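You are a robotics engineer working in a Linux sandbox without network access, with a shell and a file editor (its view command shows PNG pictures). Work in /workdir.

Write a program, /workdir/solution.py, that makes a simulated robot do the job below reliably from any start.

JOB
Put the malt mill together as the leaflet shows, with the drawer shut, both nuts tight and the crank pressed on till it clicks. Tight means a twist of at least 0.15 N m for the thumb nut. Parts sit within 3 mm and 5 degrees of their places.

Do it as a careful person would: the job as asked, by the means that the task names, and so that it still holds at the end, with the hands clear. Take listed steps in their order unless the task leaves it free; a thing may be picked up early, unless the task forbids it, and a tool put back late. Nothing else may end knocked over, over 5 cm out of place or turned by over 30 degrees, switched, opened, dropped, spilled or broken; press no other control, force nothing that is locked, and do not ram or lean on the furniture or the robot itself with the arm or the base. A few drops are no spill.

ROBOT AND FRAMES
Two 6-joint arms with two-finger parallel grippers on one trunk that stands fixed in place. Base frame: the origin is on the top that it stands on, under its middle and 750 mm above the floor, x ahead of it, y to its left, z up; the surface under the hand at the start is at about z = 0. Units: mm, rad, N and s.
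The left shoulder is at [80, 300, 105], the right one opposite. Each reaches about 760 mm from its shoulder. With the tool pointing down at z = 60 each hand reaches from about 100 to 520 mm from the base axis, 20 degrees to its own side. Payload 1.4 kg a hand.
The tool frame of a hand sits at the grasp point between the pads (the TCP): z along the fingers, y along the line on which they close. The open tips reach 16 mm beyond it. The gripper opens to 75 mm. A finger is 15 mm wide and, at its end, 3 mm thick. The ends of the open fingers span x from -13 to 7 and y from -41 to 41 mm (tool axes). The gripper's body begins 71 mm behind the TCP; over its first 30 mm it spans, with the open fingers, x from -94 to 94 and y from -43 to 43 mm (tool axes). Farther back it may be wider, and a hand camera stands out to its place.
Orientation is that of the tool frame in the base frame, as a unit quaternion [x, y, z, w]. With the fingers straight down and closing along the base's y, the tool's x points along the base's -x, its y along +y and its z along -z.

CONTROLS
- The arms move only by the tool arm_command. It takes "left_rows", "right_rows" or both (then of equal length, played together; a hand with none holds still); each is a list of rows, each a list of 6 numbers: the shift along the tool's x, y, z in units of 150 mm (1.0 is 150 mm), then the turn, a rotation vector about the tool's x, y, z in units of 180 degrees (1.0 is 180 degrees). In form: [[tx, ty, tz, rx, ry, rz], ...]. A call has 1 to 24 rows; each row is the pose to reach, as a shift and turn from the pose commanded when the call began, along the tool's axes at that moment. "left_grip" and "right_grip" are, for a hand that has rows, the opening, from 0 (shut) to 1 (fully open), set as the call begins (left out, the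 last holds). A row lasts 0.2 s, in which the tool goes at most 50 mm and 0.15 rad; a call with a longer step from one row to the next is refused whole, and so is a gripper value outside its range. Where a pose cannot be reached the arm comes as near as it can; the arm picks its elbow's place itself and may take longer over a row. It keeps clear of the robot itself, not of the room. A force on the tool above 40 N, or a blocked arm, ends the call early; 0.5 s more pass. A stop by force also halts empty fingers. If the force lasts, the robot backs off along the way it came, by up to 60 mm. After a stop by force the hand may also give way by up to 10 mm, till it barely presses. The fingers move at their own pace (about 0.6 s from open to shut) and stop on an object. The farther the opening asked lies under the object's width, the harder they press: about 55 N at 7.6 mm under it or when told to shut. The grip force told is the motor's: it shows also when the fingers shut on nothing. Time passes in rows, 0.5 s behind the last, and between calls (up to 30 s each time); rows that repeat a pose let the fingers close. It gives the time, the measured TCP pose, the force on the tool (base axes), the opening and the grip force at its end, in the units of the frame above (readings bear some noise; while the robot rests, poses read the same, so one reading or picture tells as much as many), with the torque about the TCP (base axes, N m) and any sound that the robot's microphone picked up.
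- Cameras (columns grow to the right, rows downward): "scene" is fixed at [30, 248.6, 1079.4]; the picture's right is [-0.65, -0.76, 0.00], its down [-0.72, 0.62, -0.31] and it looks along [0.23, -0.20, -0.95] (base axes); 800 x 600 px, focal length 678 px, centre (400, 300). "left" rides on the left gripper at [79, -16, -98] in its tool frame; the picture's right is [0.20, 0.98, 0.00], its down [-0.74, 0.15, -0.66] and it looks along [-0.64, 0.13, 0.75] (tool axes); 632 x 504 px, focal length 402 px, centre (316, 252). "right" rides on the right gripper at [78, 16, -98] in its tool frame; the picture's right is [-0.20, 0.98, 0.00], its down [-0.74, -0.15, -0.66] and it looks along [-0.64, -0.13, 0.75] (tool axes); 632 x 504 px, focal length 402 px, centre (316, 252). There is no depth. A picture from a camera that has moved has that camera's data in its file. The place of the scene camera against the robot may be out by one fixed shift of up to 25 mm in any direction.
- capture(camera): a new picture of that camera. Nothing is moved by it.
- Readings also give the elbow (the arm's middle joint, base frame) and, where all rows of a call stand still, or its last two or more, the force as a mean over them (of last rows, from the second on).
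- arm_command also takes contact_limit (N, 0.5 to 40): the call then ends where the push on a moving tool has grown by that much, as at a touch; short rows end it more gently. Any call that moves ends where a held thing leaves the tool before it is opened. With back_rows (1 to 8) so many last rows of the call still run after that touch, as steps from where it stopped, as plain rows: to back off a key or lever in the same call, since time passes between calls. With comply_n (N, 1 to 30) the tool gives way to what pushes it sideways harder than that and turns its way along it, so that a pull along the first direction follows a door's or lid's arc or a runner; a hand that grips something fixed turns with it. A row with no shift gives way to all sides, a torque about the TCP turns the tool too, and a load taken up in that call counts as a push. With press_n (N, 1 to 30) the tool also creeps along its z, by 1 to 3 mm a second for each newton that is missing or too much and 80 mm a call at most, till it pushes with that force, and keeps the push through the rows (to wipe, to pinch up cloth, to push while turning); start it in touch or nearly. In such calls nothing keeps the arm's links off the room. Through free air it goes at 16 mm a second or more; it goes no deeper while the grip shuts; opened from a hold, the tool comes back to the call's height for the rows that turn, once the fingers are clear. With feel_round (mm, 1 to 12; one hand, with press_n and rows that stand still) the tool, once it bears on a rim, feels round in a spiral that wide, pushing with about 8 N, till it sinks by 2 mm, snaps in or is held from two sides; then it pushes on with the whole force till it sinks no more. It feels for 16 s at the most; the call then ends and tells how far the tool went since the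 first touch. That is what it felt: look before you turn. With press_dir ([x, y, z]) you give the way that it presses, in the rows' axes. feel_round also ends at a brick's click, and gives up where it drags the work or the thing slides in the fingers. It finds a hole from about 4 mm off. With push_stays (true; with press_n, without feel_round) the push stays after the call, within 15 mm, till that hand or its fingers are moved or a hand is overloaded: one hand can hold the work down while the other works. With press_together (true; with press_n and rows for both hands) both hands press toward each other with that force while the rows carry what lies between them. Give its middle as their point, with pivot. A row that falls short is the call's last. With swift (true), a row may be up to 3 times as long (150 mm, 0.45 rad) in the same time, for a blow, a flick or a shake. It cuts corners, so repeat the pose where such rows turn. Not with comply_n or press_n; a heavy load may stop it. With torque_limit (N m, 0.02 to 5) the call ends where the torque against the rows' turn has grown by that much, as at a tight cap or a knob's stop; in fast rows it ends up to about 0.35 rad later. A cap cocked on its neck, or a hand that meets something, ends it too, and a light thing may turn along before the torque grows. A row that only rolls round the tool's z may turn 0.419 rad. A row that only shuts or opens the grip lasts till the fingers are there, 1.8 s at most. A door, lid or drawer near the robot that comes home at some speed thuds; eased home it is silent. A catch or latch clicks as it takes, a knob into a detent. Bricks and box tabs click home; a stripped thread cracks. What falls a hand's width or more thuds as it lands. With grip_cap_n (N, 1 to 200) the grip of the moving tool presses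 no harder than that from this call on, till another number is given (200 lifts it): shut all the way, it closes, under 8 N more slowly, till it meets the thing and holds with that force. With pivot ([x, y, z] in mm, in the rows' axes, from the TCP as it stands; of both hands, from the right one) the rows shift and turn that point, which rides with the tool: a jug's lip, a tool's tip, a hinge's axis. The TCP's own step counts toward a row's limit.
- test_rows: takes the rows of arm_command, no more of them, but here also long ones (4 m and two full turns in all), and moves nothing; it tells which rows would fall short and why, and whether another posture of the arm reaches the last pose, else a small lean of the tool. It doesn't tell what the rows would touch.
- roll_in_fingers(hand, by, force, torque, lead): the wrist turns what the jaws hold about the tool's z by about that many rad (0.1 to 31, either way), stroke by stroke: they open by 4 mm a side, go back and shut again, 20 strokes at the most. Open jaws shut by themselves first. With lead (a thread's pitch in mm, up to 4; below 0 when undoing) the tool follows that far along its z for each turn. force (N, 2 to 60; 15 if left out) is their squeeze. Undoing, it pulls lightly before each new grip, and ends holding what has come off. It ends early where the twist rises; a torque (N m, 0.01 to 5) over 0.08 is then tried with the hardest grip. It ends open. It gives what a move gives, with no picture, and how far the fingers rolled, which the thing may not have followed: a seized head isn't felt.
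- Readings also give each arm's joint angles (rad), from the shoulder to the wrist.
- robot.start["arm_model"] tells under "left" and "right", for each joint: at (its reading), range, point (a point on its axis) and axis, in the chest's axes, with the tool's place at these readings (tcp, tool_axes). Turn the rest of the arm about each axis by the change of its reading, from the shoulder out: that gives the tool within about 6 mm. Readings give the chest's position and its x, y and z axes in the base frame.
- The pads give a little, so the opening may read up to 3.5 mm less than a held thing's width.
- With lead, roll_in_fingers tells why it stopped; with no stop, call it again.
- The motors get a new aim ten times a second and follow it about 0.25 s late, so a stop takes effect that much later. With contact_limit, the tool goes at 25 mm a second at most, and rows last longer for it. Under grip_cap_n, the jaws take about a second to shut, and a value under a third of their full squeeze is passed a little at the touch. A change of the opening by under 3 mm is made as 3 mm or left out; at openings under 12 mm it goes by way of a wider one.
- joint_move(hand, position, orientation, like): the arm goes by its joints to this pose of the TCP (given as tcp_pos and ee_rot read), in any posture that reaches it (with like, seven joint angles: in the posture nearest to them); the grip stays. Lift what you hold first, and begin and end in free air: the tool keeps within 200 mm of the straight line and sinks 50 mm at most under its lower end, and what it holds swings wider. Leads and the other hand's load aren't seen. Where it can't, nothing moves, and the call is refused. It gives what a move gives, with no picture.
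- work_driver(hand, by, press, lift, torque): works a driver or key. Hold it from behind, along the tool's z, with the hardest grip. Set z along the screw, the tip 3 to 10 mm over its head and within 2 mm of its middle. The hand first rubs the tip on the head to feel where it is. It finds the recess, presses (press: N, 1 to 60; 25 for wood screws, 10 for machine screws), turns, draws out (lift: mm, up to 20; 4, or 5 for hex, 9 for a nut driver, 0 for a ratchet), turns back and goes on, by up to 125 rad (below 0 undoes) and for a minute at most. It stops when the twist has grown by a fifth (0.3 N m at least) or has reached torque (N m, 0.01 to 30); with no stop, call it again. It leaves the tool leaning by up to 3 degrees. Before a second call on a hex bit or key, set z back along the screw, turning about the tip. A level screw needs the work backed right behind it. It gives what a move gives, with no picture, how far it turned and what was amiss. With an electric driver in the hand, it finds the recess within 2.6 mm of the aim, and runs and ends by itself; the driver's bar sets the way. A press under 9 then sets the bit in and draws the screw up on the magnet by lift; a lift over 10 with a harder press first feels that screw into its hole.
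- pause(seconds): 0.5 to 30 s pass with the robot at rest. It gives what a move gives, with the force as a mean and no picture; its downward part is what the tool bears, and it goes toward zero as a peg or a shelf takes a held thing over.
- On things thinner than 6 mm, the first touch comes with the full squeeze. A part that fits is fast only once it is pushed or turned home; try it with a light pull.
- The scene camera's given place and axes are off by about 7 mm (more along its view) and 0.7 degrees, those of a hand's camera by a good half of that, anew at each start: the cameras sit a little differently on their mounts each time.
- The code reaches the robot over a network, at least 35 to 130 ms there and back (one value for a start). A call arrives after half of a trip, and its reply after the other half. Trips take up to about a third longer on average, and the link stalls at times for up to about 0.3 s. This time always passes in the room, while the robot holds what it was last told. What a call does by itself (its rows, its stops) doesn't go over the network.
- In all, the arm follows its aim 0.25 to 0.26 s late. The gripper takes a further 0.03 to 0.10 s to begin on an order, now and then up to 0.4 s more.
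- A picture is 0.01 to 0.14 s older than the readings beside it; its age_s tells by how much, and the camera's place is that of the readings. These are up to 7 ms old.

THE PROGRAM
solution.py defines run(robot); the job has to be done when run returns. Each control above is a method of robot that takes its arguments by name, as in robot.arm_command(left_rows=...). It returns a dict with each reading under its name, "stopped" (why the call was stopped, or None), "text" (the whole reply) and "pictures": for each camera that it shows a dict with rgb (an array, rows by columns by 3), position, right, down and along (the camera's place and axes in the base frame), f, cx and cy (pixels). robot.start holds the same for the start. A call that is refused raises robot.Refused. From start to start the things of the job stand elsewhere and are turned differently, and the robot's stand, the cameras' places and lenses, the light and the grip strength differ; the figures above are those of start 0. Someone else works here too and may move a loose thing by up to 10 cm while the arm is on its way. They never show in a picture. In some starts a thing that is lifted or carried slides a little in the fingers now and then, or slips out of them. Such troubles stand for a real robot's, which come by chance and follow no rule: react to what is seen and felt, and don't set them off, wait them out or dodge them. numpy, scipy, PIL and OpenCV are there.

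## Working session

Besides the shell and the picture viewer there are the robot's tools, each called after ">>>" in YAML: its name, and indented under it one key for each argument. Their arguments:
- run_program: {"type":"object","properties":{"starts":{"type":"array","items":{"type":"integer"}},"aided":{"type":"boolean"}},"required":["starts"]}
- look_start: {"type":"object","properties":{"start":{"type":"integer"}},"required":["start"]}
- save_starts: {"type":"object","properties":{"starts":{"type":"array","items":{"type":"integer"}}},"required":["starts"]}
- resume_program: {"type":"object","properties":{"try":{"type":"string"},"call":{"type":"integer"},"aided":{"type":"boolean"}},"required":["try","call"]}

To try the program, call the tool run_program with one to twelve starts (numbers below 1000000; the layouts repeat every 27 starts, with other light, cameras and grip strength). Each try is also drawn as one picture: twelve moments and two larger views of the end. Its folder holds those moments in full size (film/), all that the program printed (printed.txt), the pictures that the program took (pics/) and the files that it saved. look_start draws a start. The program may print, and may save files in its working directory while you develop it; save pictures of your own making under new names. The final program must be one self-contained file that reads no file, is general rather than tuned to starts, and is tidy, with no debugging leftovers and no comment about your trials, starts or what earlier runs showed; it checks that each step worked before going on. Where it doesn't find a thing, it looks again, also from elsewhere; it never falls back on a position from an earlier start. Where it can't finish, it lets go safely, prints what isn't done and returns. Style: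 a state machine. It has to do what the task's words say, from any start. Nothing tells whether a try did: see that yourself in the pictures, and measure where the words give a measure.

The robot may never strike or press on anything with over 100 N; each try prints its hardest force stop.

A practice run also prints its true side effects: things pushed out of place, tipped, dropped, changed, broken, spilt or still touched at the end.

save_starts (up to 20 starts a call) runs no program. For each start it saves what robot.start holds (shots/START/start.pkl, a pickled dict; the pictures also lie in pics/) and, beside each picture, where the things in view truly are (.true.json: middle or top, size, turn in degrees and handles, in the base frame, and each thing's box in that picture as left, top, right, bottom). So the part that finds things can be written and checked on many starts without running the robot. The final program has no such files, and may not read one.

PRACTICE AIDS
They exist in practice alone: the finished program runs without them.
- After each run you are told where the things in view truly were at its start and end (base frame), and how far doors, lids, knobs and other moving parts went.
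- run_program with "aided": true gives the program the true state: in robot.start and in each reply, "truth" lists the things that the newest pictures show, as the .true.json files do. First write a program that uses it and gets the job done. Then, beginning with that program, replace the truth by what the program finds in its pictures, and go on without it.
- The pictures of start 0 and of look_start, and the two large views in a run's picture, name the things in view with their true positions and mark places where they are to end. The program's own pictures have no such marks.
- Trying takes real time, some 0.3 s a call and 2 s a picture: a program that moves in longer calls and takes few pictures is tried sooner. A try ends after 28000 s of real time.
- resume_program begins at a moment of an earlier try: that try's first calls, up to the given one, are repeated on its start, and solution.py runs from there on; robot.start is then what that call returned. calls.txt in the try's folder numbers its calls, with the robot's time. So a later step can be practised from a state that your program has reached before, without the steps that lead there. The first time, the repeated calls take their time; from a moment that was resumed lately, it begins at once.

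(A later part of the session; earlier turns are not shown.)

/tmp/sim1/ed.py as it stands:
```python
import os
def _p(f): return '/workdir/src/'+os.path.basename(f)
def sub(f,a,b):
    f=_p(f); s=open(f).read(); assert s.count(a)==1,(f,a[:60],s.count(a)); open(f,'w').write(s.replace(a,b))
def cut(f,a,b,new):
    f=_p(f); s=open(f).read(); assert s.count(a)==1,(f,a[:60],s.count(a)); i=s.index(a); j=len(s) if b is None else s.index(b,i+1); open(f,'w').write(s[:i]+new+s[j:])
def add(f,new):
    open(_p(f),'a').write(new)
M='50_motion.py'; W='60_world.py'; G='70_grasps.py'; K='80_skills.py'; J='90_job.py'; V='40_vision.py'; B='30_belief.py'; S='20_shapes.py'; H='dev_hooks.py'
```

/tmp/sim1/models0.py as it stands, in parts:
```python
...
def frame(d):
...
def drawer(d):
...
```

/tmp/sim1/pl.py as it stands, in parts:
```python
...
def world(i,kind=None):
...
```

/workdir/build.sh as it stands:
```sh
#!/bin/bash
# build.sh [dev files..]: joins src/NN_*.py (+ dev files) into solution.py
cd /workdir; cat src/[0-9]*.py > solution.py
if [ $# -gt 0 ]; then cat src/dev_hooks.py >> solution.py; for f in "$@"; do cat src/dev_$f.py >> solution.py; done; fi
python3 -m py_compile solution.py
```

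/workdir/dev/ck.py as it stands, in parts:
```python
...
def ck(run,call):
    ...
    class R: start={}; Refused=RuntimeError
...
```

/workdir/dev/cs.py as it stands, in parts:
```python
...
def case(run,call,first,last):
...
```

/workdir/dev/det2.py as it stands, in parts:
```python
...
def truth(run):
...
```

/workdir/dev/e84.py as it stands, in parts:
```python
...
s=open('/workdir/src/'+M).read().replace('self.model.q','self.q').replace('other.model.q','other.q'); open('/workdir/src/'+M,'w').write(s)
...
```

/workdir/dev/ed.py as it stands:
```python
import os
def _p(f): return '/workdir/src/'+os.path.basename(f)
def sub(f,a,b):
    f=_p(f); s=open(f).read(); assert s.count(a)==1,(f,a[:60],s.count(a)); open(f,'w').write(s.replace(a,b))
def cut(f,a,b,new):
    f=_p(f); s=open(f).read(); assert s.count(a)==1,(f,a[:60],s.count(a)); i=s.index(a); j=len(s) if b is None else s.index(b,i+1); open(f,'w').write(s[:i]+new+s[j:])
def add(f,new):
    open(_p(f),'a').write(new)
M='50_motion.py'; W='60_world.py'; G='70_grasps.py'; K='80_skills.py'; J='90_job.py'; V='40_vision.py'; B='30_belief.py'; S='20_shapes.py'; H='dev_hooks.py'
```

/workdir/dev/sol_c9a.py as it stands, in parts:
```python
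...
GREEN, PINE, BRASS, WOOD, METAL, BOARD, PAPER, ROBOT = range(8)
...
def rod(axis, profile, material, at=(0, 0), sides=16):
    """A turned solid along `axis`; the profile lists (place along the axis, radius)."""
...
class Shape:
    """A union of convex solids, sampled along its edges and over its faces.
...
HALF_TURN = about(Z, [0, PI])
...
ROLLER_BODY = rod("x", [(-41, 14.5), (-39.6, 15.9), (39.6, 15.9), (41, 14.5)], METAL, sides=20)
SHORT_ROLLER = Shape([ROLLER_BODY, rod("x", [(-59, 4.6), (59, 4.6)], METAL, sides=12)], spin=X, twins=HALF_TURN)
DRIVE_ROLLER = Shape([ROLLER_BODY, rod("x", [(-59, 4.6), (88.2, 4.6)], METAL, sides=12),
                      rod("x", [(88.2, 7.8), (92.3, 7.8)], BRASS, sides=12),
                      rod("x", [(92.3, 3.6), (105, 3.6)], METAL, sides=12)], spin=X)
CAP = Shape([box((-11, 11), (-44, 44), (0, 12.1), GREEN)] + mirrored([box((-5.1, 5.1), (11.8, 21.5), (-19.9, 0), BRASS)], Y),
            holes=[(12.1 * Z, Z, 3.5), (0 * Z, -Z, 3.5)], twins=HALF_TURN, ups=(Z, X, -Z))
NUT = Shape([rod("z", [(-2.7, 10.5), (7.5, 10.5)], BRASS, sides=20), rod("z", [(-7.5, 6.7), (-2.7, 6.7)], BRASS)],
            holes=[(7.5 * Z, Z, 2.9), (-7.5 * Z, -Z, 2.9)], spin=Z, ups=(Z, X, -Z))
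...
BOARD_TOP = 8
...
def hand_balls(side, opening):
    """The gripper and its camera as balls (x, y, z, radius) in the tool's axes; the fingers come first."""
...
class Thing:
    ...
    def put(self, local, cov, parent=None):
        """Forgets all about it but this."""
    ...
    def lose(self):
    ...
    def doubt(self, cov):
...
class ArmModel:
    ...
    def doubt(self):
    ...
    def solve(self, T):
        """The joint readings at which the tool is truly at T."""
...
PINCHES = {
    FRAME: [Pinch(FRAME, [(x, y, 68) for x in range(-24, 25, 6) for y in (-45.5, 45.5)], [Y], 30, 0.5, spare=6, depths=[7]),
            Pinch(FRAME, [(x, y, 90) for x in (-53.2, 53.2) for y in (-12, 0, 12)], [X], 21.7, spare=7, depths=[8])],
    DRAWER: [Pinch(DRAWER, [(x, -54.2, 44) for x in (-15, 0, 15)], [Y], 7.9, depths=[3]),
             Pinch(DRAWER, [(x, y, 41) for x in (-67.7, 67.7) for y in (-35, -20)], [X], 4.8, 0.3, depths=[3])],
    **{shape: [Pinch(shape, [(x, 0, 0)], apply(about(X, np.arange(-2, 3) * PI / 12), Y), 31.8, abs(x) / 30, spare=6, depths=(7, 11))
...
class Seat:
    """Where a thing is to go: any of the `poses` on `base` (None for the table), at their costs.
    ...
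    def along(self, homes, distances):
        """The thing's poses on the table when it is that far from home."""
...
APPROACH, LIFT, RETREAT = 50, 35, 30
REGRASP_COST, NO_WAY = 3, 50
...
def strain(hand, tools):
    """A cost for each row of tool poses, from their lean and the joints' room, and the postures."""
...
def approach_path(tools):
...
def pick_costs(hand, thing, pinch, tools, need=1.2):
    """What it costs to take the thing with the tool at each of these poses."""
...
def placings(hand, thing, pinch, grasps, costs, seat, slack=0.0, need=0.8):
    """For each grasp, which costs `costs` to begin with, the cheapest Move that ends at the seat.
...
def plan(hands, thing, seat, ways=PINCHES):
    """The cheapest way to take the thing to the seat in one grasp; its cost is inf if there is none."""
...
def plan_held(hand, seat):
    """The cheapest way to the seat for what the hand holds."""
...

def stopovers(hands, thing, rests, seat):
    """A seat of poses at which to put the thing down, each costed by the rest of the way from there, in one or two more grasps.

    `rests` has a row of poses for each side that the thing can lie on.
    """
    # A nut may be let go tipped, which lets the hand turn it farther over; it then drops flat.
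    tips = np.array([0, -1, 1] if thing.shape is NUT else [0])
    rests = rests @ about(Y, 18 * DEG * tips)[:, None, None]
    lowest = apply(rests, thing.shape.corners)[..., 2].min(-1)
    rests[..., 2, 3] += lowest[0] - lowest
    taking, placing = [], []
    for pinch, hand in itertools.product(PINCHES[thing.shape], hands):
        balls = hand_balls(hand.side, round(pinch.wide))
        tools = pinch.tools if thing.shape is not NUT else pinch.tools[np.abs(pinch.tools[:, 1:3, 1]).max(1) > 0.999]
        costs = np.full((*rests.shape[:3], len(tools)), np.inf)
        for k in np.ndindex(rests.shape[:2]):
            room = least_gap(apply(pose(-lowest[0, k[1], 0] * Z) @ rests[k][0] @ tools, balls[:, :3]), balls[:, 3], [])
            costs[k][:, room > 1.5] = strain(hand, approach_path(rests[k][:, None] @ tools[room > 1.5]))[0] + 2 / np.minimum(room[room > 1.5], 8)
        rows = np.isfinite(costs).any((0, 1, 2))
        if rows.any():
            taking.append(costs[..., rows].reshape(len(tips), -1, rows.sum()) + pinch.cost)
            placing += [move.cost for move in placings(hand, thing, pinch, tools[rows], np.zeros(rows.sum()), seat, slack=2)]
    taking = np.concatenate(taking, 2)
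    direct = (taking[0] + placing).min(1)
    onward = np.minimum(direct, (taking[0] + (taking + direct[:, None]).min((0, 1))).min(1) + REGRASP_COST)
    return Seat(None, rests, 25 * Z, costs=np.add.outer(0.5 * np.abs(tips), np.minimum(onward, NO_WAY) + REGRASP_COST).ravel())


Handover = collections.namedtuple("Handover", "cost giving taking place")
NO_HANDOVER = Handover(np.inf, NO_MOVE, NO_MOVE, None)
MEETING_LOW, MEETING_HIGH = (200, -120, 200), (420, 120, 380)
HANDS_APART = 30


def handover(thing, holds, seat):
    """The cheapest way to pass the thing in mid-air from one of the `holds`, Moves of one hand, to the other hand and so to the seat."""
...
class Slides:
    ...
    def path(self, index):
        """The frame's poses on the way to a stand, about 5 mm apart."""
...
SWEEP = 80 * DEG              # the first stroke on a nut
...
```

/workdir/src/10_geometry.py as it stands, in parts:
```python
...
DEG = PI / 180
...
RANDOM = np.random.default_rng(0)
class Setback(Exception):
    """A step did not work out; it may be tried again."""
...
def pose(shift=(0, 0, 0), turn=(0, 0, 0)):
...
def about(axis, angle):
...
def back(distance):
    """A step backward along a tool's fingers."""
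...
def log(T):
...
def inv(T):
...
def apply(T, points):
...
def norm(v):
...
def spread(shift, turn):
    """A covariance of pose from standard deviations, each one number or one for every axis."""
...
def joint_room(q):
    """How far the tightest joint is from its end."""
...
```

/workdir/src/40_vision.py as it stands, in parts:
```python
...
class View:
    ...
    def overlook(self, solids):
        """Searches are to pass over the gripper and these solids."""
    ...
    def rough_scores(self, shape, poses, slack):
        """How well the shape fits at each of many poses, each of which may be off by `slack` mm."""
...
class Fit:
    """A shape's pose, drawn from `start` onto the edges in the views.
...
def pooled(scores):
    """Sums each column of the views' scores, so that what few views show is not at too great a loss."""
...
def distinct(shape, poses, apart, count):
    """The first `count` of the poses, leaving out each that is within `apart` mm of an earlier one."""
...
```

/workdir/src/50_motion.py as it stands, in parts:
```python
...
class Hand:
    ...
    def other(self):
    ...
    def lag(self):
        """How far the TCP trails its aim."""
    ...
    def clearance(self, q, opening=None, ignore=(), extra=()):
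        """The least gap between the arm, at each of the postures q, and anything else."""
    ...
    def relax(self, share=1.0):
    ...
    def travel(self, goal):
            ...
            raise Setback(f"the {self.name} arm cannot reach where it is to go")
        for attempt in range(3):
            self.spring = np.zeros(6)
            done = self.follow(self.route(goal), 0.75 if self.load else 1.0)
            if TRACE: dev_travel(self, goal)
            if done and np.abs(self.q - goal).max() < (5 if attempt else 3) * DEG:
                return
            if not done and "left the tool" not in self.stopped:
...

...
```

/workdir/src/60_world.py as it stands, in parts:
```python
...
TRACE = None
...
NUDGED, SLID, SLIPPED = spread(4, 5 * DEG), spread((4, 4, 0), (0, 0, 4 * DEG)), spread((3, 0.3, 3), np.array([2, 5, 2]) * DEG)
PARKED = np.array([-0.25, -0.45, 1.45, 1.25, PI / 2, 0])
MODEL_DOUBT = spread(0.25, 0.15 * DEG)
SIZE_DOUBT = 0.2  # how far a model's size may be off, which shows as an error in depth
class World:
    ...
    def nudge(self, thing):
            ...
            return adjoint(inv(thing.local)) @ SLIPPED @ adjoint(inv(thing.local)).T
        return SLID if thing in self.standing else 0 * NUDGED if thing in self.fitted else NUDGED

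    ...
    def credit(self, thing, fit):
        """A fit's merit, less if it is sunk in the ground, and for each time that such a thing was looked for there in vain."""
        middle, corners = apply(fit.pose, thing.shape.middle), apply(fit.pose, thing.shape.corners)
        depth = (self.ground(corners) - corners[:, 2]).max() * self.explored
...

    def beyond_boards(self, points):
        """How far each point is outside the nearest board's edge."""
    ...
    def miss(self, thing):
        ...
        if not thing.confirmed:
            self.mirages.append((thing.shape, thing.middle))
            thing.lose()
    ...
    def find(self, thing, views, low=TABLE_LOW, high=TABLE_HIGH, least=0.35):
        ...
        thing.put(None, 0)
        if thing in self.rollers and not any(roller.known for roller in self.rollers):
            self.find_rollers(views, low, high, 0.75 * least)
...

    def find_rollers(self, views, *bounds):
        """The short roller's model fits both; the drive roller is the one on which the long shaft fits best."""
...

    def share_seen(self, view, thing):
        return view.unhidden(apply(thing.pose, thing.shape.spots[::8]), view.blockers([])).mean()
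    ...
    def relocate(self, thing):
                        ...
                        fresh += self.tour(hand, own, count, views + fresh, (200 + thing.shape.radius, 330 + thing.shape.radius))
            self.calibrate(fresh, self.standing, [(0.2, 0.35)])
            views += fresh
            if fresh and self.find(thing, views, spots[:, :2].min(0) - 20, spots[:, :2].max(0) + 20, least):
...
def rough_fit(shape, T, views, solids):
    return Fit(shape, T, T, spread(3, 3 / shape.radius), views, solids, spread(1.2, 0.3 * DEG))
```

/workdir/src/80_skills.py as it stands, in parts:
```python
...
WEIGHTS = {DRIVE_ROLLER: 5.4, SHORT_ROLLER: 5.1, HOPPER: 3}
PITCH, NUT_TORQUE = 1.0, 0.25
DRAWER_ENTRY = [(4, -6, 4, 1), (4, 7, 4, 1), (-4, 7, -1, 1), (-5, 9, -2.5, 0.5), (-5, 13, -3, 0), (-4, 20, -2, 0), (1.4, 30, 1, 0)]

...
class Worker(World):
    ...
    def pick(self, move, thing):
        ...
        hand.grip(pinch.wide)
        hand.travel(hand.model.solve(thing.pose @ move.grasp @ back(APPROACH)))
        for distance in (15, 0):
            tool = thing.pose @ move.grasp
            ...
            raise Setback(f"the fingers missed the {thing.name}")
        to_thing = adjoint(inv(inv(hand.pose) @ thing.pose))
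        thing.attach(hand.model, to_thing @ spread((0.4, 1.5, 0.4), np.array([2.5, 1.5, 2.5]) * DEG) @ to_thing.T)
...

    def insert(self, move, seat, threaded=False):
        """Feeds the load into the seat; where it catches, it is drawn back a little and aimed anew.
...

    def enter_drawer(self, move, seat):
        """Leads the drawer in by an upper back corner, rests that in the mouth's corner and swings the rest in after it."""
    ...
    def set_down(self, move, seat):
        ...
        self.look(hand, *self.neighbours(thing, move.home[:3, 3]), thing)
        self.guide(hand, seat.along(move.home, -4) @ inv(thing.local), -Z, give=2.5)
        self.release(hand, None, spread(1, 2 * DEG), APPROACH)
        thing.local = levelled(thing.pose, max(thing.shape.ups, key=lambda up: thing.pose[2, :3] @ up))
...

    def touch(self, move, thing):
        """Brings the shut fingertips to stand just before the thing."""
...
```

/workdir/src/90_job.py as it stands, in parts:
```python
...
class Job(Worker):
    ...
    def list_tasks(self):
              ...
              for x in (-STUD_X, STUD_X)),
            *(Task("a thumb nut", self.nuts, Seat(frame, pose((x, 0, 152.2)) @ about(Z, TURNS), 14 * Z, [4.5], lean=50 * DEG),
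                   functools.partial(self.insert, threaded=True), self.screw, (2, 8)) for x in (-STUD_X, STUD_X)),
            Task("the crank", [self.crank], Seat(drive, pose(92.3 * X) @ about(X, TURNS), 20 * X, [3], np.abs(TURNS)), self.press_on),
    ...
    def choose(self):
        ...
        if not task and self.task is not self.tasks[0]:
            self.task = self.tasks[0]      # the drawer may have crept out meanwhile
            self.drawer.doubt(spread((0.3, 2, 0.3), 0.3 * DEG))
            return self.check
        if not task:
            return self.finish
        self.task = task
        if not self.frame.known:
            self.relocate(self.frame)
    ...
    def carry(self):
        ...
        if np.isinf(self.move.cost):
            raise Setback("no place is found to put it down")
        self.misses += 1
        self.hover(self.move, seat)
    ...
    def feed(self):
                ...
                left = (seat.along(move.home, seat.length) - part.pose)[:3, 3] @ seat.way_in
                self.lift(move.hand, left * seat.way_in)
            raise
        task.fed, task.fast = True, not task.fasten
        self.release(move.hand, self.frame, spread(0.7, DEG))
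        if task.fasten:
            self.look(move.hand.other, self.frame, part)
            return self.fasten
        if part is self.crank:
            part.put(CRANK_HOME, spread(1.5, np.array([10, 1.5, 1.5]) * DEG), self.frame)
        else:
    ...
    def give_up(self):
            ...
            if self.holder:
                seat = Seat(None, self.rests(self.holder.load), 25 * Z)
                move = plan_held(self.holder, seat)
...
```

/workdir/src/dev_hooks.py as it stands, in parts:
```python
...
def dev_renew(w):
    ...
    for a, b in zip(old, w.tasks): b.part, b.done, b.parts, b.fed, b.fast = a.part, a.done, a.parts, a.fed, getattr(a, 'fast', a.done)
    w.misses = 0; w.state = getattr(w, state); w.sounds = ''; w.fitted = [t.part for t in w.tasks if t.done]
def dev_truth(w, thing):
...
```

View /workdir/m0.png

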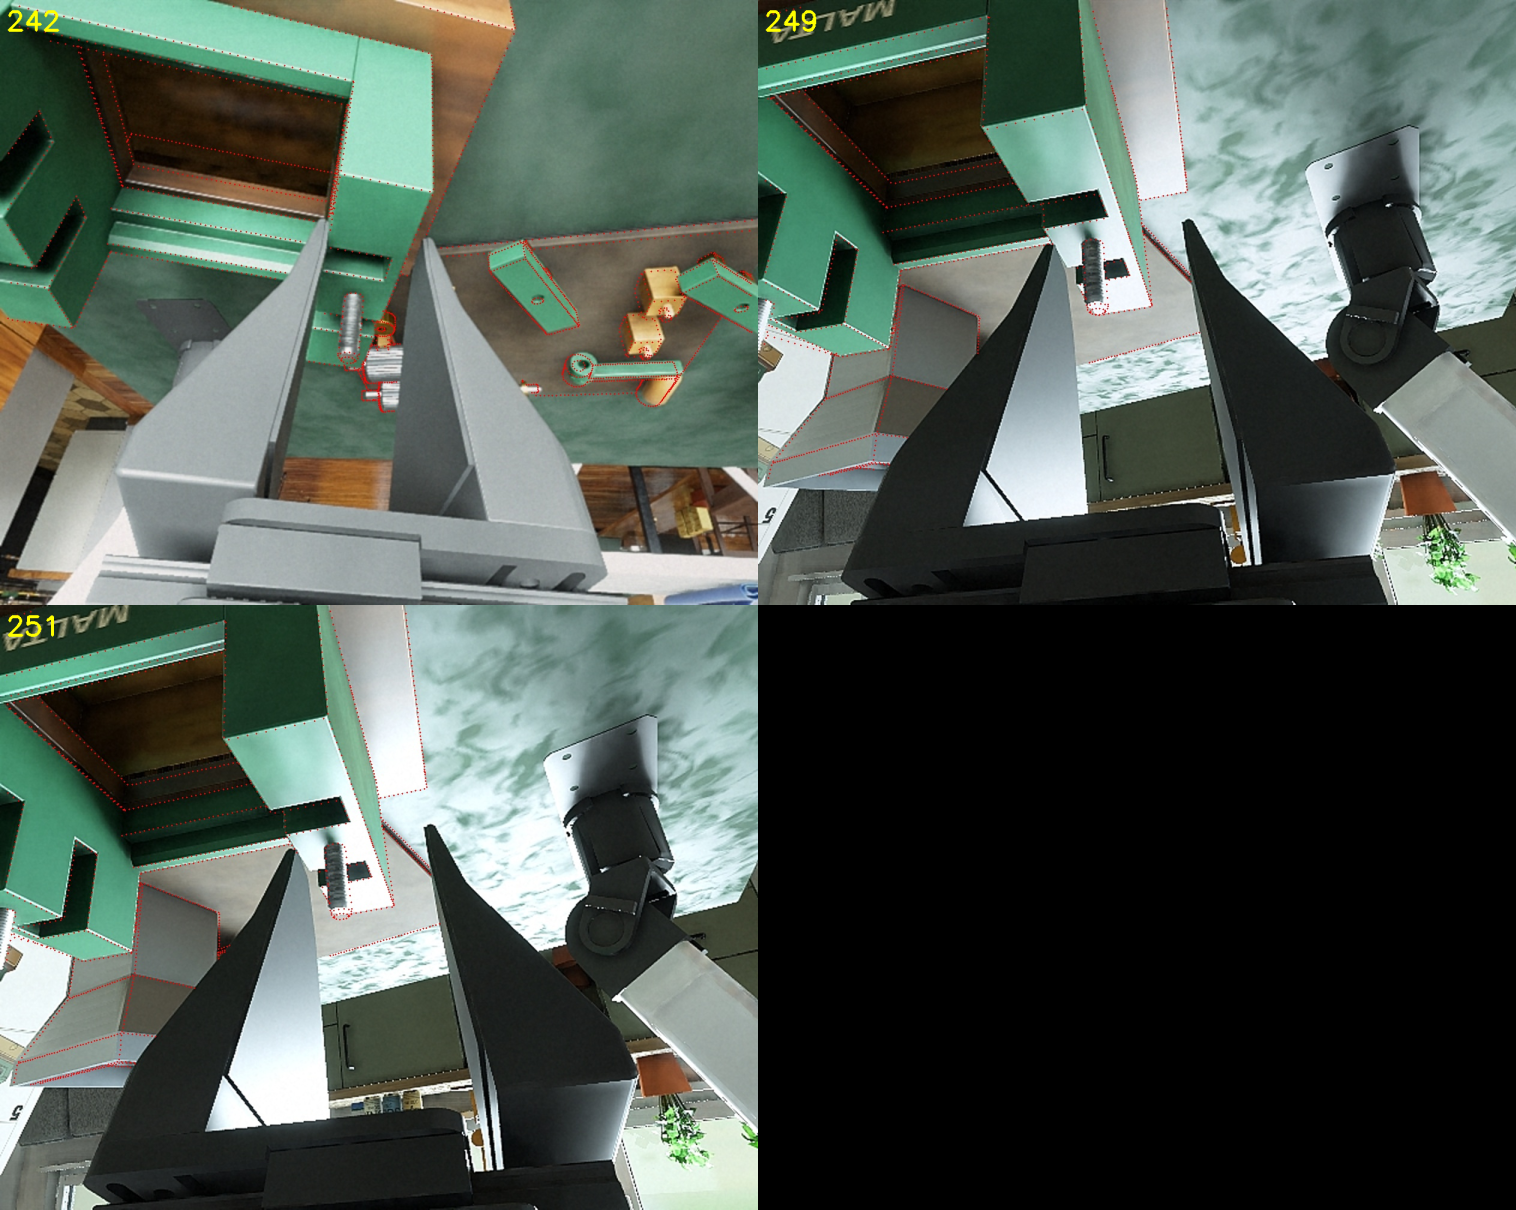

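```bash
cd /workdir/dev; cat > e102.py <<'E'
from ed import *
# A: nut start
cut(K,'    def insert(self, move, seat, threaded=False):','    def enter_drawer','''    def aim_anew(self, move, seat, distance, attempt):
        """Looks with both cameras and lines the load up again, `distance` from home and, at later attempts, a little aside.  Returns that shift."""
        hand, thing = move.hand, move.hand.load
        for eye in (hand.other, hand):
            self.look(eye, *dict.fromkeys([self.frame, seat.base, thing]))
        if TRACE: print('    caught', log(inv(seat.along(move.home, distance)) @ thing.pose) * np.repeat([1, 57.3], 3))
        aside = pose(np.cross(seat.way_in, RANDOM.normal(size=3)) * min(0.2 * attempt, 1.2))
        hand.settle(aside @ seat.along(move.home, distance) @ inv(thing.local), 1.2)
        return aside

    def insert(self, move, seat):
        """Feeds the load into the seat; where it catches, it is drawn back a little and aimed anew."""
        hand, thing = move.hand, move.hand.load
        way, aside = seat.way_in, np.eye(4)
        for attempt in range(8):
            left = self.guide(hand, aside @ seat.along(move.home, move.short) @ inv(thing.local), way, give=3 + 3 * norm(way[:2]))
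            if left < 1.5 + (seat.shorts.max() - move.short) * (attempt > 0):
                return
            hand.relax()
            hand.line(pose(-3 * way) @ hand.pose, 4)
            aside = self.aim_anew(move, seat, move.short + left + 3, attempt)
        raise Setback(f"the {thing.name} does not go in")

    def start_nut(self, move, seat):
        """Sets a nut on its stud and turns it, till the thread holds it against a light pull."""
        hand, nut, aside = move.hand, move.hand.load, np.eye(4)
        for attempt in range(8):
            self.guide(hand, aside @ seat.along(move.home, move.short) @ inv(nut.local), -Z, give=3)
            self.twist(hand, self.frame.pose @ move.home, SWEEP, 0.8)
            hand.relax()
            at_rest = hand.q
            for _ in range(3):
                hand.line(pose(3 * Z) @ hand.pose, 4)
                if TRACE: print('      pull', hand.lag, hand.force.round())
                if hand.force[2] < -7 and hand.lag[2] > 2.5:
                    hand.play(np.tile(at_rest, (2, 1)), np.zeros(6))
                    return
            hand.spring = np.zeros(6)
            hand.line(seat.along(move.home, seat.length) @ inv(nut.local), 30)
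            aside = self.aim_anew(move, seat, seat.length, attempt)
        raise Setback("the nut does not catch on its thread")

''')
sub(K,'PITCH, NUT_TORQUE = 1.0, 0.25\n','PITCH, NUT_TORQUE, SWEEP = 1.0, 0.25, 80 * DEG      # SWEEP is the first stroke on a nut\n')
sub(J,'''14 * Z, [4.5], lean=50 * DEG),
                   functools.partial(self.insert, threaded=True), self.screw, (2, 8))''','''14 * Z, [4.5], detours=about(Z, -SWEEP), lean=50 * DEG),
                   self.start_nut, self.screw, (2, 8))''')
sub(J,'''                self.lift(move.hand, left * seat.way_in)
            raise
''','''                self.lift(move.hand, left * seat.way_in)
            else:      # it may have stayed in its seat
                part.put(inv(self.frame.pose) @ seat.along(move.home, move.short), NUDGED, self.frame)
                task.fed, task.fast = True, not task.fasten and part is not self.crank
                move.hand.relax()
                move.hand.grip(move.pinch.loose)
                move.hand.withdraw(move.hand.pose, RETREAT)
            raise
''')
# D: fallback set-down
sub(K,'''        self.guide(hand, seat.along(move.home, -4) @ inv(thing.local), -Z, give=2.5)
''','''        hand.line(seat.along(move.home, move.short + 8) @ inv(thing.local), 8)
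        hand.spring = np.zeros(6)
        self.guide(hand, seat.along(move.home, move.short - 4) @ inv(thing.local), -Z, give=2.5)
''')
sub(K,'''    def touch(self, move, thing):''','''    def put_aside(self, hand):
        """Puts the load down wherever it can be, if need be from a little height."""
        seat = Seat(None, self.rests(hand.load), 25 * Z, (0, 8, 16))
        move = plan_held(hand, seat)
        if np.isinf(move.cost):
            raise Setback("no place is found to put it down")
        self.set_down(move, seat)

    def touch(self, move, thing):''')
sub(J,'''            raise Setback("no place is found to put it down")
        self.misses += 1''','''            self.put_aside(hand)
            return self.choose
        self.misses += 1''')
cut(J,'''                seat = Seat(None, self.rests(self.holder.load), 25 * Z)''','''        return self.finish

    def finish''','''                self.put_aside(self.holder)
''')
# I: pick
cut(K,'''        hand.travel(hand.model.solve(thing.pose @ move.grasp @ back(APPROACH)))
        for distance in (15, 0):''','''        to_thing = adjoint''','''        distances = APPROACH + np.array([0, 12, 24])
        outside = np.nan_to_num(hand.model.solve(thing.pose @ move.grasp @ back(distances)))
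        k = np.where(joint_room(outside) > 0, np.minimum(hand.clearance(outside), 12), -np.inf).argmax()
        hand.travel(outside[k])
        for here, there in ((distances[k], 15), (15, 0)):
            tool = thing.pose @ move.grasp
            seen = self.look(hand, *self.neighbours(thing, tool[:3, 3]) * (there > 0), thing)
            if not hand.other.load and (thing not in seen if there and not thing.confirmed else thing.denied):
                hand.withdraw(hand.pose, max(APPROACH - here, 5))
                self.miss(thing)
            tool = thing.pose @ move.grasp
            if np.isinf(pick_costs(hand, thing, pinch, tool[None], need=0)[0]):
                hand.withdraw(hand.pose, max(APPROACH - here, 5))
                raise Setback(f"the {thing.name} has to be taken another way")
            hand.settle(tool @ back(here), 5, 1)
            if not hand.line(tool @ back(there), 10):
                break
        arrived = (inv(hand.pose) @ tool)[2, 3] < 5
        if arrived:
            hand.settle(tool, 0.8, 2)
            if thing is self.frame:      # it does not give way to the first finger, which must come gently
                hand.grip(0, 25)
            hand.grip(0)
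        if not arrived or not max(pinch.width - 4.5, 0.4 * pinch.width) < hand.opening < pinch.width + 2:
            if TRACE: print('   missed', arrived, hand.opening)
            hand.relax()
            hand.grip(pinch.wide)
            hand.withdraw(hand.pose, APPROACH)
            thing.doubt(NUDGED)
            if hand.other.load:
                raise Setback(f"the fingers missed the {thing.name}")
            self.miss(thing)
''')
sub(M,'''        for attempt in range(3):
            self.spring = np.zeros(6)
''','''        for attempt in range(3):
            self.spring = np.zeros(6)
            if TRACE and not self.load and np.abs(self.aim - self.q).max() > 1.5 * DEG: print('    sag', self.world.robot.calls, (self.aim - self.q) / DEG)
            if not self.load and np.abs(self.aim - self.q).max() > 2.5 * DEG:      # more than an empty arm sags
                self.aim = self.q
''')
# mirages by pose
sub(W,'''            self.mirages.append((thing.shape, thing.middle))''','''            self.mirages.append((thing.shape, thing.pose))''')
cut(W,'''        middle, corners = apply(fit.pose, thing.shape.middle), apply(fit.pose, thing.shape.corners)''','''    def beyond_boards''','''        shape, corners = thing.shape, apply(fit.pose, thing.shape.corners)
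        depth = (self.ground(corners) - corners[:, 2]).max() * self.explored
        misses = sum(len(distinct(shape, np.array([T, fit.pose]), 8 + 0.1 * shape.radius, 2)) < 2 for kind, T in self.mirages if kind is shape)
        return fit.merit / (1 + (max(depth, 0) / (6 + shape.radius / 12)) ** 4) * 0.75 ** misses

''')
# E: drawer creep
sub(W,'''        return SLID if thing in self.standing else''','''        if thing is self.drawer and thing in self.fitted:
            return CREPT
        return SLID if thing in self.standing else''')
sub(W,'''PARKED = np.array''','''CREPT = spread((0.3, 4, 0.3), 0.3 * DEG)      # the shut drawer may creep out
PARKED = np.array''')
sub(W,'''            self.calibrate(fresh, self.standing, [(0.2, 0.35)])
''','''            if self.drawer in self.fitted:
                self.drawer.doubt(CREPT)
            self.calibrate(fresh, self.standing + [self.drawer] * (self.drawer in self.fitted), [(0.2, 0.35)])
''')
sub(J,'''            self.task = self.tasks[0]      # the drawer may have crept out meanwhile
            self.drawer.doubt(spread((0.3, 2, 0.3), 0.3 * DEG))
''','''            self.task = self.tasks[0]
            self.drawer.doubt(CREPT)
''')
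sub(H,'''w.misses = 0; w.state''','''w.mirages = [m for m in w.mirages if np.ndim(m[1]) == 2]; w.misses = 0; w.state''')
E
python3 e102.py; cd ..; ./build.sh 0; python3 -c "import solution"; sed -n 1,181p src/10_geometry.py | grep -n "def joint_room" -A8; cat dev/det2.py; cat dev/pl.py | head -60
```

```text
161:def joint_room(q):
162-    """How far the tightest joint is from its end."""
163-    return np.nan_to_num(np.minimum(q - JOINT_LOW, JOINT_HIGH - q).min(-1), nan=-1)
164-
165-
166-def sprung(side, q, force, torque):
167-    """How far the soft joints must be aimed beyond q for the TCP to push with this force and torque (N m)."""
168-    chain = links(side, q)
169-    return np.stack([T[..., :3, :3] @ axis * (np.cross((chain[-1] - T)[..., :3, 3], force) / 1000 + torque)
from rd import *
np.set_printoptions(precision=1,suppress=True,linewidth=170)
SH={'malt mill frame':FRAME,'short roller':SHORT_ROLLER,'drive roller':DRIVE_ROLLER,'bearing cap':CAP,'thumb nut':NUT,'mill crank':CRANK,'grist drawer':DRAWER,'mill hopper':HOPPER,'hopper lid':LID,'roller board':ROLLER_BOARD,'hopper board':HOPPER_BOARD,'malt mill leaflet':LEAFLET}
def truth(run):
    n=int(run.split('start')[1])%27; out=[]
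    for f in glob.glob('/workdir/shots/%d/pics/*.true.json'%n)+glob.glob('/workdir/shots/%d/pics/*.true.json'%(n+27)):
        t=json.load(open(f)); t=t if isinstance(t,list) else t['things']
        for u in t:
            if u['name'] in SH and not any(o['name']==u['name'] and norm(np.subtract(o['centre'],u['centre']))<15 for o in out): out.append(u)
    return out
S.DEEP=None; S.TRACE=lambda *a:0
def survey(run):
    w,V=load(run)
    for h in w.hands: w.learn_mount([v for v in V if v.hand is h][::2])
    w.relocate=lambda t:0; w.make_out(V)
    return w,V
if __name__=='__main__':
  for run in sys.argv[1:]:
    t0=time.time(); w,V=survey(run); TR=truth(run)
    off=[u['centre'] for u in TR if 'frame' in u['name']][0]-w.frame.middle
    print(run,'%.0fs'%(time.time()-t0),off,'yaw%+.1f'%((np.degrees(log(w.frame.pose)[5])-[u['yaw'] for u in TR if 'frame' in u['name']][0]+180)%360-180),end=' ')
    for t in w.things[1:]:
        U=[u for u in TR if SH[u['name']] is t.shape]
        if not t.known: print(t.name,'NONE',getattr(t,'merits',0),[u['centre'] for u in U],end='; '); continue
        d=min([norm(t.middle+off-u['centre']) for u in U] or [-1])
        print(t.name[:1]+t.name[-2:],'%.0f'%d,t.merits[:2] if t is w.drawer else t.merits[0],'yaw%+.0f'%((np.degrees(log(t.pose)[5])-U[0]['yaw']+180)%360-180) if t is w.drawer else '',t.middle.round() if d>20 else '',end='; ')
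    print()

from lay import *
from fake import Fake
from solution import *
import solution
def world(i,kind=None):
    w=(kind or Worker)(Fake(i)); w.explored=True
    for t in layout(i):
        th=[u for u in w.things if u.shape is SH[t['name']] and not u.known]
        if not th: continue
        T=tpose(t)
        if th[0].shape in (CAP,NUT) and t['tilt']>60:
            T=pose(t['centre'])@about(Z,t['yaw']*DEG)@about(Y,-t['tilt']*DEG)@pose(-th[0].shape.middle)
        th[0].put(T,spread(.3,.003))
    for h in w.hands: h.model.set_joints(np.array([-0.25,-0.45,1.45,1.25,PI/2,0]))
    return w
def seats(w):
    f=w.frame; spins=about(X,np.arange(-2,3)*PI/12); home=pose((0,-9.7,8.3)); A=np.arange(-12,12)*PI/12
    return [(w.drawer,Seat(f,home,(0,-122,0),[45,55,65,75],detours=inv(home)@drawer_at_mouth(4,-6,4,1)),pose((0,-9.7,7.4))),
     (w.rollers[0],Seat(f,pose((0,-SLOT_Y,AXLE_Z))@spins,(0,0,46),[0,6,11,15,18,21]),pose((0,-SLOT_Y,AXLE_Z))),
     (w.rollers[1],Seat(f,pose((0,SLOT_Y,AXLE_Z))@HALF_TURN[:,None]@spins,(0,0,46),[0,6,11,15,18,21]),pose((0,SLOT_Y,AXLE_Z))),
     *[(c,Seat(f,pose((x,0,CHEEK_TOP))@HALF_TURN,(0,0,26),[0,3,6]),pose((x,0,CHEEK_TOP))) for c,x in zip(w.caps,(-STUD_X,STUD_X))],
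     *[(c,Seat(f,pose((x,0,152.2))@about(Z,A),(0,0,19),[8],detours=about(Z,[-SWEEP,SWEEP])),pose((x,0,152.2))) for c,x in zip(w.nuts,(-STUD_X,STUD_X))],
     (w.crank,Seat(f,pose((92.3,-SLOT_Y,AXLE_Z))@about(X,A),(20,0,0),[4],abs(A)),pose((92.3,-SLOT_Y,AXLE_Z))),
     (w.hopper,Seat(f,pose((0,0,LEDGE_Z))@HALF_TURN,(0,0,82),[0,5]),pose((0,0,LEDGE_Z))),
     (w.lid,Seat(f,pose((0,0,229.1))@QUARTER_TURNS,(0,0,15)),pose((0,0,229.1)))]
ln=lambda T:np.degrees(np.arccos(np.clip(-T[2,2],-1,1)))
def pokes(w):
    f=w.frame; out=''
    for t,seat in ((w.drawer,Seat(f,pose((0,-9.7,7.4)),(0,-55,0))),(w.crank,Seat(f,pose((92.3,-SLOT_Y,AXLE_Z)),(6,0,0)))):
        m=plan(w.hands,t,seat.along(seat.poses[0],seat.length),seat,POKES); out+=' %s%4.1f'%(m.hand.name[0],m.cost) if m.hand else ' -----'
    return out
if __name__=='__main__':
  i=int(sys.argv[1]); print('             ',*['%-5s'%n for n in 'draw drive short cap- cap+ nut- nut+ crank hopp lid pdraw pcran'.split()])
  for x,y in eval(sys.argv[2]):
   for yaw in eval(sys.argv[3]):
    w=world(i); t0=time.time()
    w.frame.put(pose((x,y,0),(0,0,yaw*DEG)),0); out=''
    for t,seat,end in seats(w):
        if t.known:
            m=plan(w.hands,t,t.pose,seat)
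            out+=' %s%4.1f'%(m.hand.name[0],m.cost) if m.hand and m.cost<99 else ' -----'
            if t is w.crank and m.hand: ca=' (%d)'%np.degrees(log(m.home)[3])
            elif t is w.crank: ca=''
        t.put(end,0,w.frame)
        if t is w.crank: pk=pokes(w)
    print('%3d %4d %4d'%(x,y,yaw),out+pk+ca,'%.0fs'%(time.time()-t0),flush=True)
```

```bash
cd /workdir/dev; export OMP_NUM_THREADS=1 OPENBLAS_NUM_THREADS=1; cat > t_r.py <<'E'
from cs import *
from det2 import truth
END=Shape([rod("x", [(60, 4.6), (88.2, 4.6)], METAL, sides=12), rod("x", [(88.2, 7.8), (92.3, 7.8)], BRASS, sides=12), rod("x", [(92.3, 3.6), (105, 3.6)], METAL, sides=12)], spin=X)
for d in sorted(glob.glob('/workdir/runs/04[4-9]_*')+glob.glob('/workdir/runs/05*_*')):
    run=os.path.basename(d); cks=sorted(int(os.path.basename(f).split('_')[1]) for f in glob.glob(d+'/ck_*.pkl'))
    if not cks or cks[0]>110 or not glob.glob(d+'/pics/01*'): continue
    try: w,V=case(run,cks[0],1,min(cks[0],60))
    except Exception as e: print(run,e); continue
    if not all(r.known for r in w.rollers): print(run,'unknown'); continue
    u=[t for t in truth(run) if t['name']=='drive roller'][0]
    others=[(s,T) for s,T in w.solids() if s.spin is not X]
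    plain=[rough_fit(SHORT_ROLLER,r.pose,V,others) for r in w.rollers]
    rows=[]
    for k in (0,1):
        for turn in HALF_TURN:
            T=plain[k].pose@turn; f=rough_fit(DRIVE_ROLLER,T,V,others)
            e=Fit(END,T,T,spread(1,.3*DEG),V,others+[(ROLLER if 0 else SHORT_ROLLER,p.pose) for p in plain],spread(1.2,.3*DEG))
            for v in V: v.overlook([])
            rs=pooled([v.rough_scores(END,T[None],1.5) for v in V])[0]
            rows.append((norm(apply(T,DRIVE_ROLLER.middle)[:2]-u['centre'][:2]),f.quality/plain[k].quality,e.quality,e.amount,rs))
    rows=np.array(rows); t=rows[:,0].argmin(); o=np.delete(rows,t,0)
    print(run,t,'%.0f'%rows[t,0],'ratio %.2f/%.2f  end q %.2f/%.2f a %.0f  rs %.2f/%.2f'%(rows[t,1],o[:,1].max(),rows[t,2],o[:,2].max(),rows[t,3],rows[t,4],o[:,4].max()), (inv(w.boards[0].pose)@plain[t//2].pose@HALF_TURN[t%2])[:2,[0,3]].T.ravel(),flush=True)
E
timeout 550 python3 t_r.py
```

```text
044_start13 0 12 ratio 1.04/0.80  end q 0.52/0.06 a 230  rs 0.25/-0.77 [  0.    1.   57.  -85.4]
044_start2 0 14 ratio 1.03/0.81  end q 0.49/0.07 a 243  rs 0.50/-0.58 [  0.    1.   57.6 -84.5]
048_start1 0 6 ratio 1.01/0.81  end q 0.54/0.08 a 199  rs 0.63/-0.85 [  0.    1.   57.7 -84.1]
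048_start13 0 12 ratio 1.00/0.79  end q 0.51/0.08 a 251  rs 0.33/-0.82 [ -0.    1.   57.8 -84.7]
048_start19 0 16 ratio 0.99/0.85  end q 0.48/0.12 a 209  rs 0.44/-0.41 [ -0.    1.   60.1 -83.7]
048_start3 0 16 ratio 0.97/0.83  end q 0.39/0.08 a 250  rs 0.44/-0.70 [ -0.    1.   58.3 -84.8]
048_start7 0 12 ratio 1.12/0.83  end q 0.51/0.07 a 165  rs 0.15/-0.41 [  0.    1.   57.4 -85. ]
049_start12 0 5 ratio 1.00/1.00  end q 0.49/0.05 a 47  rs 0.33/0.00 [ -0.    1.   58.1 -86. ]
049_start28 0 12 ratio 0.96/1.01  end q 0.46/0.07 a 185  rs 1.02/0.00 [  0.    1.   56.6 -86. ]
049_start34 0 8 ratio 1.08/0.99  end q 0.44/0.06 a 123  rs 0.32/0.00 [  0.    1.   58.  -85.5]
049_start40 0 10 ratio 1.08/0.82  end q 0.46/0.04 a 137  rs 0.69/-0.23 [ -0.    1.   57.7 -85.5]
049_start46 0 17 ratio 0.81/1.15  end q 0.11/0.09 a 92  rs -0.50/-0.18 [ -0.    1.   53.6 -84.8]
053_start11 0 14 ratio 0.97/0.86  end q 0.41/0.07 a 315  rs 0.99/-0.52 [  0.    1.   58.  -84.6]
053_start14 0 4 ratio 1.05/1.02  end q 0.46/0.05 a 98  rs 0.70/0.00 [  0.    1.   57.6 -84.4]
053_start6 1 4 ratio 0.96/1.00  end q 0.52/0.06 a 87  rs 0.29/0.00 [ -0.    1.   56.6 -85.3]
053_start8 0 8 ratio 1.00/0.72  end q 0.47/0.05 a 89  rs 0.61/-0.74 [  0.    1.   57.8 -85. ]
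053_start9 0 6 ratio 1.11/1.00  end q 0.58/0.08 a 140  rs 0.28/0.00 [ -0.    1.   55.5 -84.8]
```

```bash
cd /workdir/dev; export OMP_NUM_THREADS=1 OPENBLAS_NUM_THREADS=1; cat > e103.py <<'E'
from ed import *
cut(S,'DRIVE_ROLLER = Shape(','CAP = Shape','''DRIVE_END = [rod("x", [(88.2, 7.8), (92.3, 7.8)], BRASS, sides=12), rod("x", [(92.3, 3.6), (105, 3.6)], METAL, sides=12)]
DRIVE_ROLLER = Shape([ROLLER_BODY, rod("x", [(-59, 4.6), (88.2, 4.6)], METAL, sides=12), *DRIVE_END], spin=X)
LONG_END = Shape([rod("x", [(60, 4.6), (88.2, 4.6)], METAL, sides=12), *DRIVE_END], spin=X)
''')
sub(W,'''        if thing in self.rollers and not any(roller.known for roller in self.rollers):''','''        if thing in self.rollers and not self.rollers[0].known:''')
cut(W,'    def find_rollers(self','    def share_seen','''    def find_rollers(self, views, low, high, least):
        """The short roller's model fits both; the drive roller is the one on which the long end is seen."""
        drive, short = self.rollers
        lost = [roller for roller in self.rollers if not roller.known]
        drive.shape = SHORT_ROLLER
        for roller in lost:
            self.find_one(roller, views, low, high, least)
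        bodies, solids = [roller.pose for roller in lost if drive.known and short.known], self.solids()
        drive.shape = DRIVE_ROLLER
        for roller in lost:
            roller.lose()
        ends = [(Fit(LONG_END, T, T, spread(1, 0.3 * DEG), views, solids, VIEW_PLAY).merit, k, T) for k, body in enumerate(bodies) for T in body @ HALF_TURN]
        merit, k, T = max(ends, key=lambda option: option[0], default=(0, None, None))
        if TRACE: print('   ends', np.round([end[0] for end in ends], 2).tolist())
        if merit > 0.7 * least:
            for roller, body in zip(lost, (T, bodies[k - 1])):
                self.adopt(roller, rough_fit(roller.shape, body, views, self.solids()))

''')
sub(W,'views, solids, spread(1.2, 0.3 * DEG))','views, solids, VIEW_PLAY)')
sub(W,'MODEL_DOUBT = spread(0.25, 0.15 * DEG)','MODEL_DOUBT, VIEW_PLAY = spread(0.25, 0.15 * DEG), spread(1.2, 0.3 * DEG)')
E
python3 e103.py; cd ..; ./build.sh 0; cd dev; grep -n "call 4[4-9][0-9]\|call 5[0-9][0-9]\|call 8[0-9][0-9]\|regrasp\|fetch nut\|^a thumb" ../runs/053_start8/log.txt | cut -c1-170 | head -60
```

```text
110:   fetch nut 2 1.8 right [-2.1  3.6 12.6] lean 25 4.5
113:a thumb nut: the nut 2 has to be taken another way
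115:   fetch nut 2 1.7 right [ 0.7 -2.7 13. ] lean 4 4.5
121:a thumb nut: the nut 2 is not where it was
125:   fetch nut 1 1.7 right [-4.1 -1.1 12.6] lean 25 4.5
130:a thumb nut: the nut 1 is not where it was
134:a thumb nut: the nut 2 is not where it was
136:a thumb nut: the nut 2 is not where it was
143:== CK fetch a thumb nut call 463 t 813 real 1018
144:   fetch nut 2 6.2 right [11.  -0.   2.4] lean 1 stopover
148:   regrasp inf stopover 5.6 passing inf [ 371.7 -348.3   18.4] [ 1.  0. -0.]
153:== CK fetch a thumb nut call 501 t 885 real 1117
154:   fetch nut 2 6.8 right [10.9 -1.4  0. ] lean 2 stopover
155:   regrasp inf stopover 5.8 passing inf [ 371.2 -352.1   18.4] [ 1.  0. -0.]
157:== CK fetch a thumb nut call 527 t 933 real 1198
158:   fetch nut 2 6.1 right [11.  -0.   2.4] lean 1 stopover
160:   regrasp inf stopover 5.6 passing inf [ 371.2 -352.1   18.4] [ 1.  0. -0.]
164:== CK fetch a thumb nut call 554 t 978 real 1263
165:   fetch nut 2 6.2 right [11.  -0.   2.4] lean 2 stopover
167:   regrasp inf stopover 5.8 passing inf [ 371.7 -348.3   18.4] [ 1.  0. -0.]
170:== CK fetch a thumb nut call 580 t 1025 real 1331
171:   fetch nut 2 6.1 right [11.  -0.   2.4] lean 2 stopover
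172:   regrasp inf stopover 5.6 passing inf [ 371.7 -348.3   18.4] [ 1.  0. -0.]
177:   fetch nut 2 1.5 right [-3.6  2.1 12.6] lean 24 4.5
232:== CK fetch a thumb nut call 830 t 1400 real 1915
233:a thumb nut: the nut 1 is not where it was
243:== CK fetch a thumb nut call 887 t 1529 real 2038
245:a thumb nut: the nut 1 is not where it was
246:== CK fetch a thumb nut call 890 t 1536 real 2047
247:a thumb nut: the nut 1 is not where it was
249:== CK fetch a thumb nut call 898 t 1555 real 2069
252:a thumb nut: the nut 1 is not where it was
254:a thumb nut: the nut 1 is not where it was
264:a thumb nut: the nut 1 is not where it was
280:a thumb nut: the nut 1 is not where it was
282:a thumb nut: the nut 1 is not where it was
297:a thumb nut: the nut 1 is not found
307:a thumb nut: the nut 1 is not found
```

```bash
cd /workdir/dev; export OMP_NUM_THREADS=1 OPENBLAS_NUM_THREADS=1; cat > e104.py <<'E'
from ed import *
cut(G,'def stopovers(','Handover = ','''def stopovers(hands, thing, rests, seat):
    """A seat of poses at which to put the thing down, each costed by the rest of the way from there, in however many more grasps.

    `rests` has a row of poses for each side that the thing can lie on.
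    """
    # A nut may be let go tipped, which lets the hand turn it farther over; it then drops flat.
    tips = np.array([0, -1, 1] if thing.shape is NUT else [0])
    rests = rests @ about(Y, 20 * DEG * tips)[:, None, None]
    lowest = apply(rests, thing.shape.corners)[..., 2].min(-1)
    rests[..., 2, 3] += lowest[0] - lowest
    solids, taking, placing = hands[0].world.obstacles([thing]), [], []
    for pinch, hand in itertools.product(PINCHES[thing.shape], hands):
        balls = hand_balls(hand.side, round(pinch.wide))
        some = balls[(balls[:, 3] > 0) | (np.arange(len(balls)) % 5 == 0)]
        tools = pinch.tools if thing.shape is not NUT else pinch.tools[np.abs(pinch.tools[:, 1:3, 1]).max(1) > 0.999]
        costs = np.full((*rests.shape[:3], len(tools)), np.inf)
        for k in np.ndindex(rests.shape[:2]):
            room = least_gap(apply(pose(-lowest[0, k[1], 0] * Z) @ rests[k][0] @ tools, balls[:, :3]), balls[:, 3], [])
            poses = rests[k][:, None] @ tools[room > 1.5]
            cost = strain(hand, approach_path(poses))[0] + 2 / np.minimum(room[room > 1.5], 8)
            rows = np.isfinite(cost)
            cost[rows] += np.where(least_gap(apply(poses[rows], some[:, :3]) + 1000 * Z, some[:, 3], [(shape, pose(1000 * Z) @ T) for shape, T in solids if shape.high[2] > BOARD_TOP]) > 0, 0, np.inf)
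            costs[k][:, room > 1.5] = cost
        rows = np.isfinite(costs).any((0, 1, 2))
        if rows.any():
            taking.append(costs[..., rows].reshape(len(tips), -1, rows.sum()) + pinch.cost)
            placing += [move.cost for move in placings(hand, thing, pinch, tools[rows], np.zeros(rows.sum()), seat, slack=2)]
    taking = np.concatenate(taking, 2)
    onward = (taking[0] + placing).min(1)
    for _ in range(3):
        onward = np.minimum(onward, (taking[0] + (taking + onward[:, None]).min((0, 1))).min(1) + REGRASP_COST)
    return Seat(None, rests, 25 * Z, costs=np.add.outer(0.5 * np.abs(tips), np.minimum(onward, NO_WAY) + REGRASP_COST).ravel())


''')
sub(G,'''            cost[rows] += np.where(least_gap(apply(poses[rows], some[:, :3]) + 1000 * Z, some[:, 3], [(shape, pose(1000 * Z) @ T) for shape, T in solids if shape.high[2] > BOARD_TOP]) > 0, 0, np.inf)
''','''            cost[rows] += np.where(least_gap(apply(poses[rows], some[:, :3]), some[:, 3] + np.clip(-0.08 * some[:, 2], 1, 7), solids) > 0, 0, np.inf)
''')
E
python3 e104.py; cd ..; ./build.sh 0; cd dev; cat > t_b.py <<'E'
from cs import *
for call in (463,501,527,830):
    w=ck('053_start8',call); w.tasks2=w.list_tasks(); seat=w.tasks2[w.tasks.index(w.task)].seat
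    nut=w.nuts[1] if call<800 else w.nuts[0]
    t0=time.time(); print(call,nut.pose[:3,3],nut.pose[2,:3],'direct %.1f'%plan(w.hands,nut,seat).cost,'%.1fs'%(time.time()-t0))
    for step in range(4):
        t0=time.time(); R=w.rests(nut); st=stopovers(w.hands,nut,R,seat); t1=time.time()
        c=st.costs.reshape(3,3,-1,24)[0].min(-1); 
        if not step: print(c, R[0,::24,:2,3].tolist())
        m=plan(w.hands,nut,st)
        print('  stop %.1f'%m.cost,m.hand and (m.hand.name,S.lean(nut.pose@m.grasp),S.lean(m.home@m.grasp),m.home[:3,3],m.home[2,:3]),'%.1fs %.1fs'%(t1-t0,time.time()-t1))
        if not m.hand: break
        nut.local=w.laid_flat(NUT,m.home); d=plan(w.hands,nut,seat).cost; print('  then direct %.1f'%d)
        if d<6: break
E
timeout 550 python3 t_b.py
```

```text
463 [ 203.6 -243.6    9.6] [1. 0. 0.] direct inf 1.9s
[[ 4.8  5.3  4.7  4.8  5.1  4.7  4.7]
 [ 9.4  9.4  9.4  9.5  9.4  9.4  9.4]
 [53.  53.  53.  53.  53.  53.  53. ]] [[190.00000000010667, 70.0], [290.0000000001067, 460.0], [150.00000000010667, -40.0], [190.00000000010667, -230.0], [290.0000000001067, 120.0], [370.0000000001067, -350.0], [160.00000000010667, -460.0]]
  stop 7.1 ('right', 22, 47, array([ 370. , -350. ,   17.3]), array([0.3, 0. , 0.9])) 3.1s 1.2s
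  then direct 1.6
501 [ 369.1 -352.3   16.6] [ 1.  -0.1  0. ] direct inf 0.4s
[[ 4.8  5.3  4.7  4.7  5.1  4.7  4.8]
 [ 9.4  9.4  9.4  9.4  9.4  9.4  9.5]
 [53.  53.  53.  53.  53.  53.  53. ]] [[190.00000000010667, 70.0], [290.0000000001067, 460.0], [150.00000000010667, -40.0], [370.0000000001067, -350.0], [290.0000000001067, 120.0], [160.00000000010667, -460.0], [190.00000000010667, -230.0]]
  stop 11.0 ('right', 6, 0, array([147.9, -41.2,  10.4]), array([ 1.,  0., -0.])) 3.0s 1.8s
  then direct inf
  stop 7.0 ('left', 22, 47, array([150. , -40. ,   9.3]), array([0.3, 0. , 0.9])) 2.9s 2.3s
  then direct 1.7
527 [ 371.7 -352.7   18.9] [ 1.  0. -0.] direct inf 0.6s
[[ 4.8  5.3  4.7  4.7  5.1  4.7  4.7]
 [ 9.4  9.4  9.4  9.4  9.4  9.4  9.5]
 [53.  53.  53.  53.  53.  53.  53. ]] [[190.00000000010667, 70.0], [290.0000000001067, 460.0], [150.00000000010667, -40.0], [370.0000000001067, -350.0], [290.0000000001067, 120.0], [160.00000000010667, -460.0], [190.00000000010667, -230.0]]
  stop 10.4 ('right', 1, 0, array([ 371.2, -347.9,   18.4]), array([ 1.,  0., -0.])) 2.8s 2.4s
  then direct inf
  stop 6.8 ('right', 30, 40, array([ 370. , -350. ,   17.3]), array([0.3, 0. , 0.9])) 3.1s 2.4s
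  then direct 1.6
830 [ 333.7 -285.    10.2] [ 0. -0.  1.] direct inf 0.6s
[[ 4.8  6.2  4.7  4.7  5.1  4.8  4.8]
 [ 9.5  9.5  9.5  9.5  9.5  9.5  9.5]
 [53.  53.  53.  53.  53.  53.  53. ]] [[190.00000000010667, 60.0], [290.0000000001067, 460.0], [140.00000000010667, -60.0], [370.0000000001067, -330.0], [290.0000000001067, 110.0], [190.00000000010667, -230.0], [160.00000000010667, -460.0]]
  stop inf None 3.2s 0.5s
```

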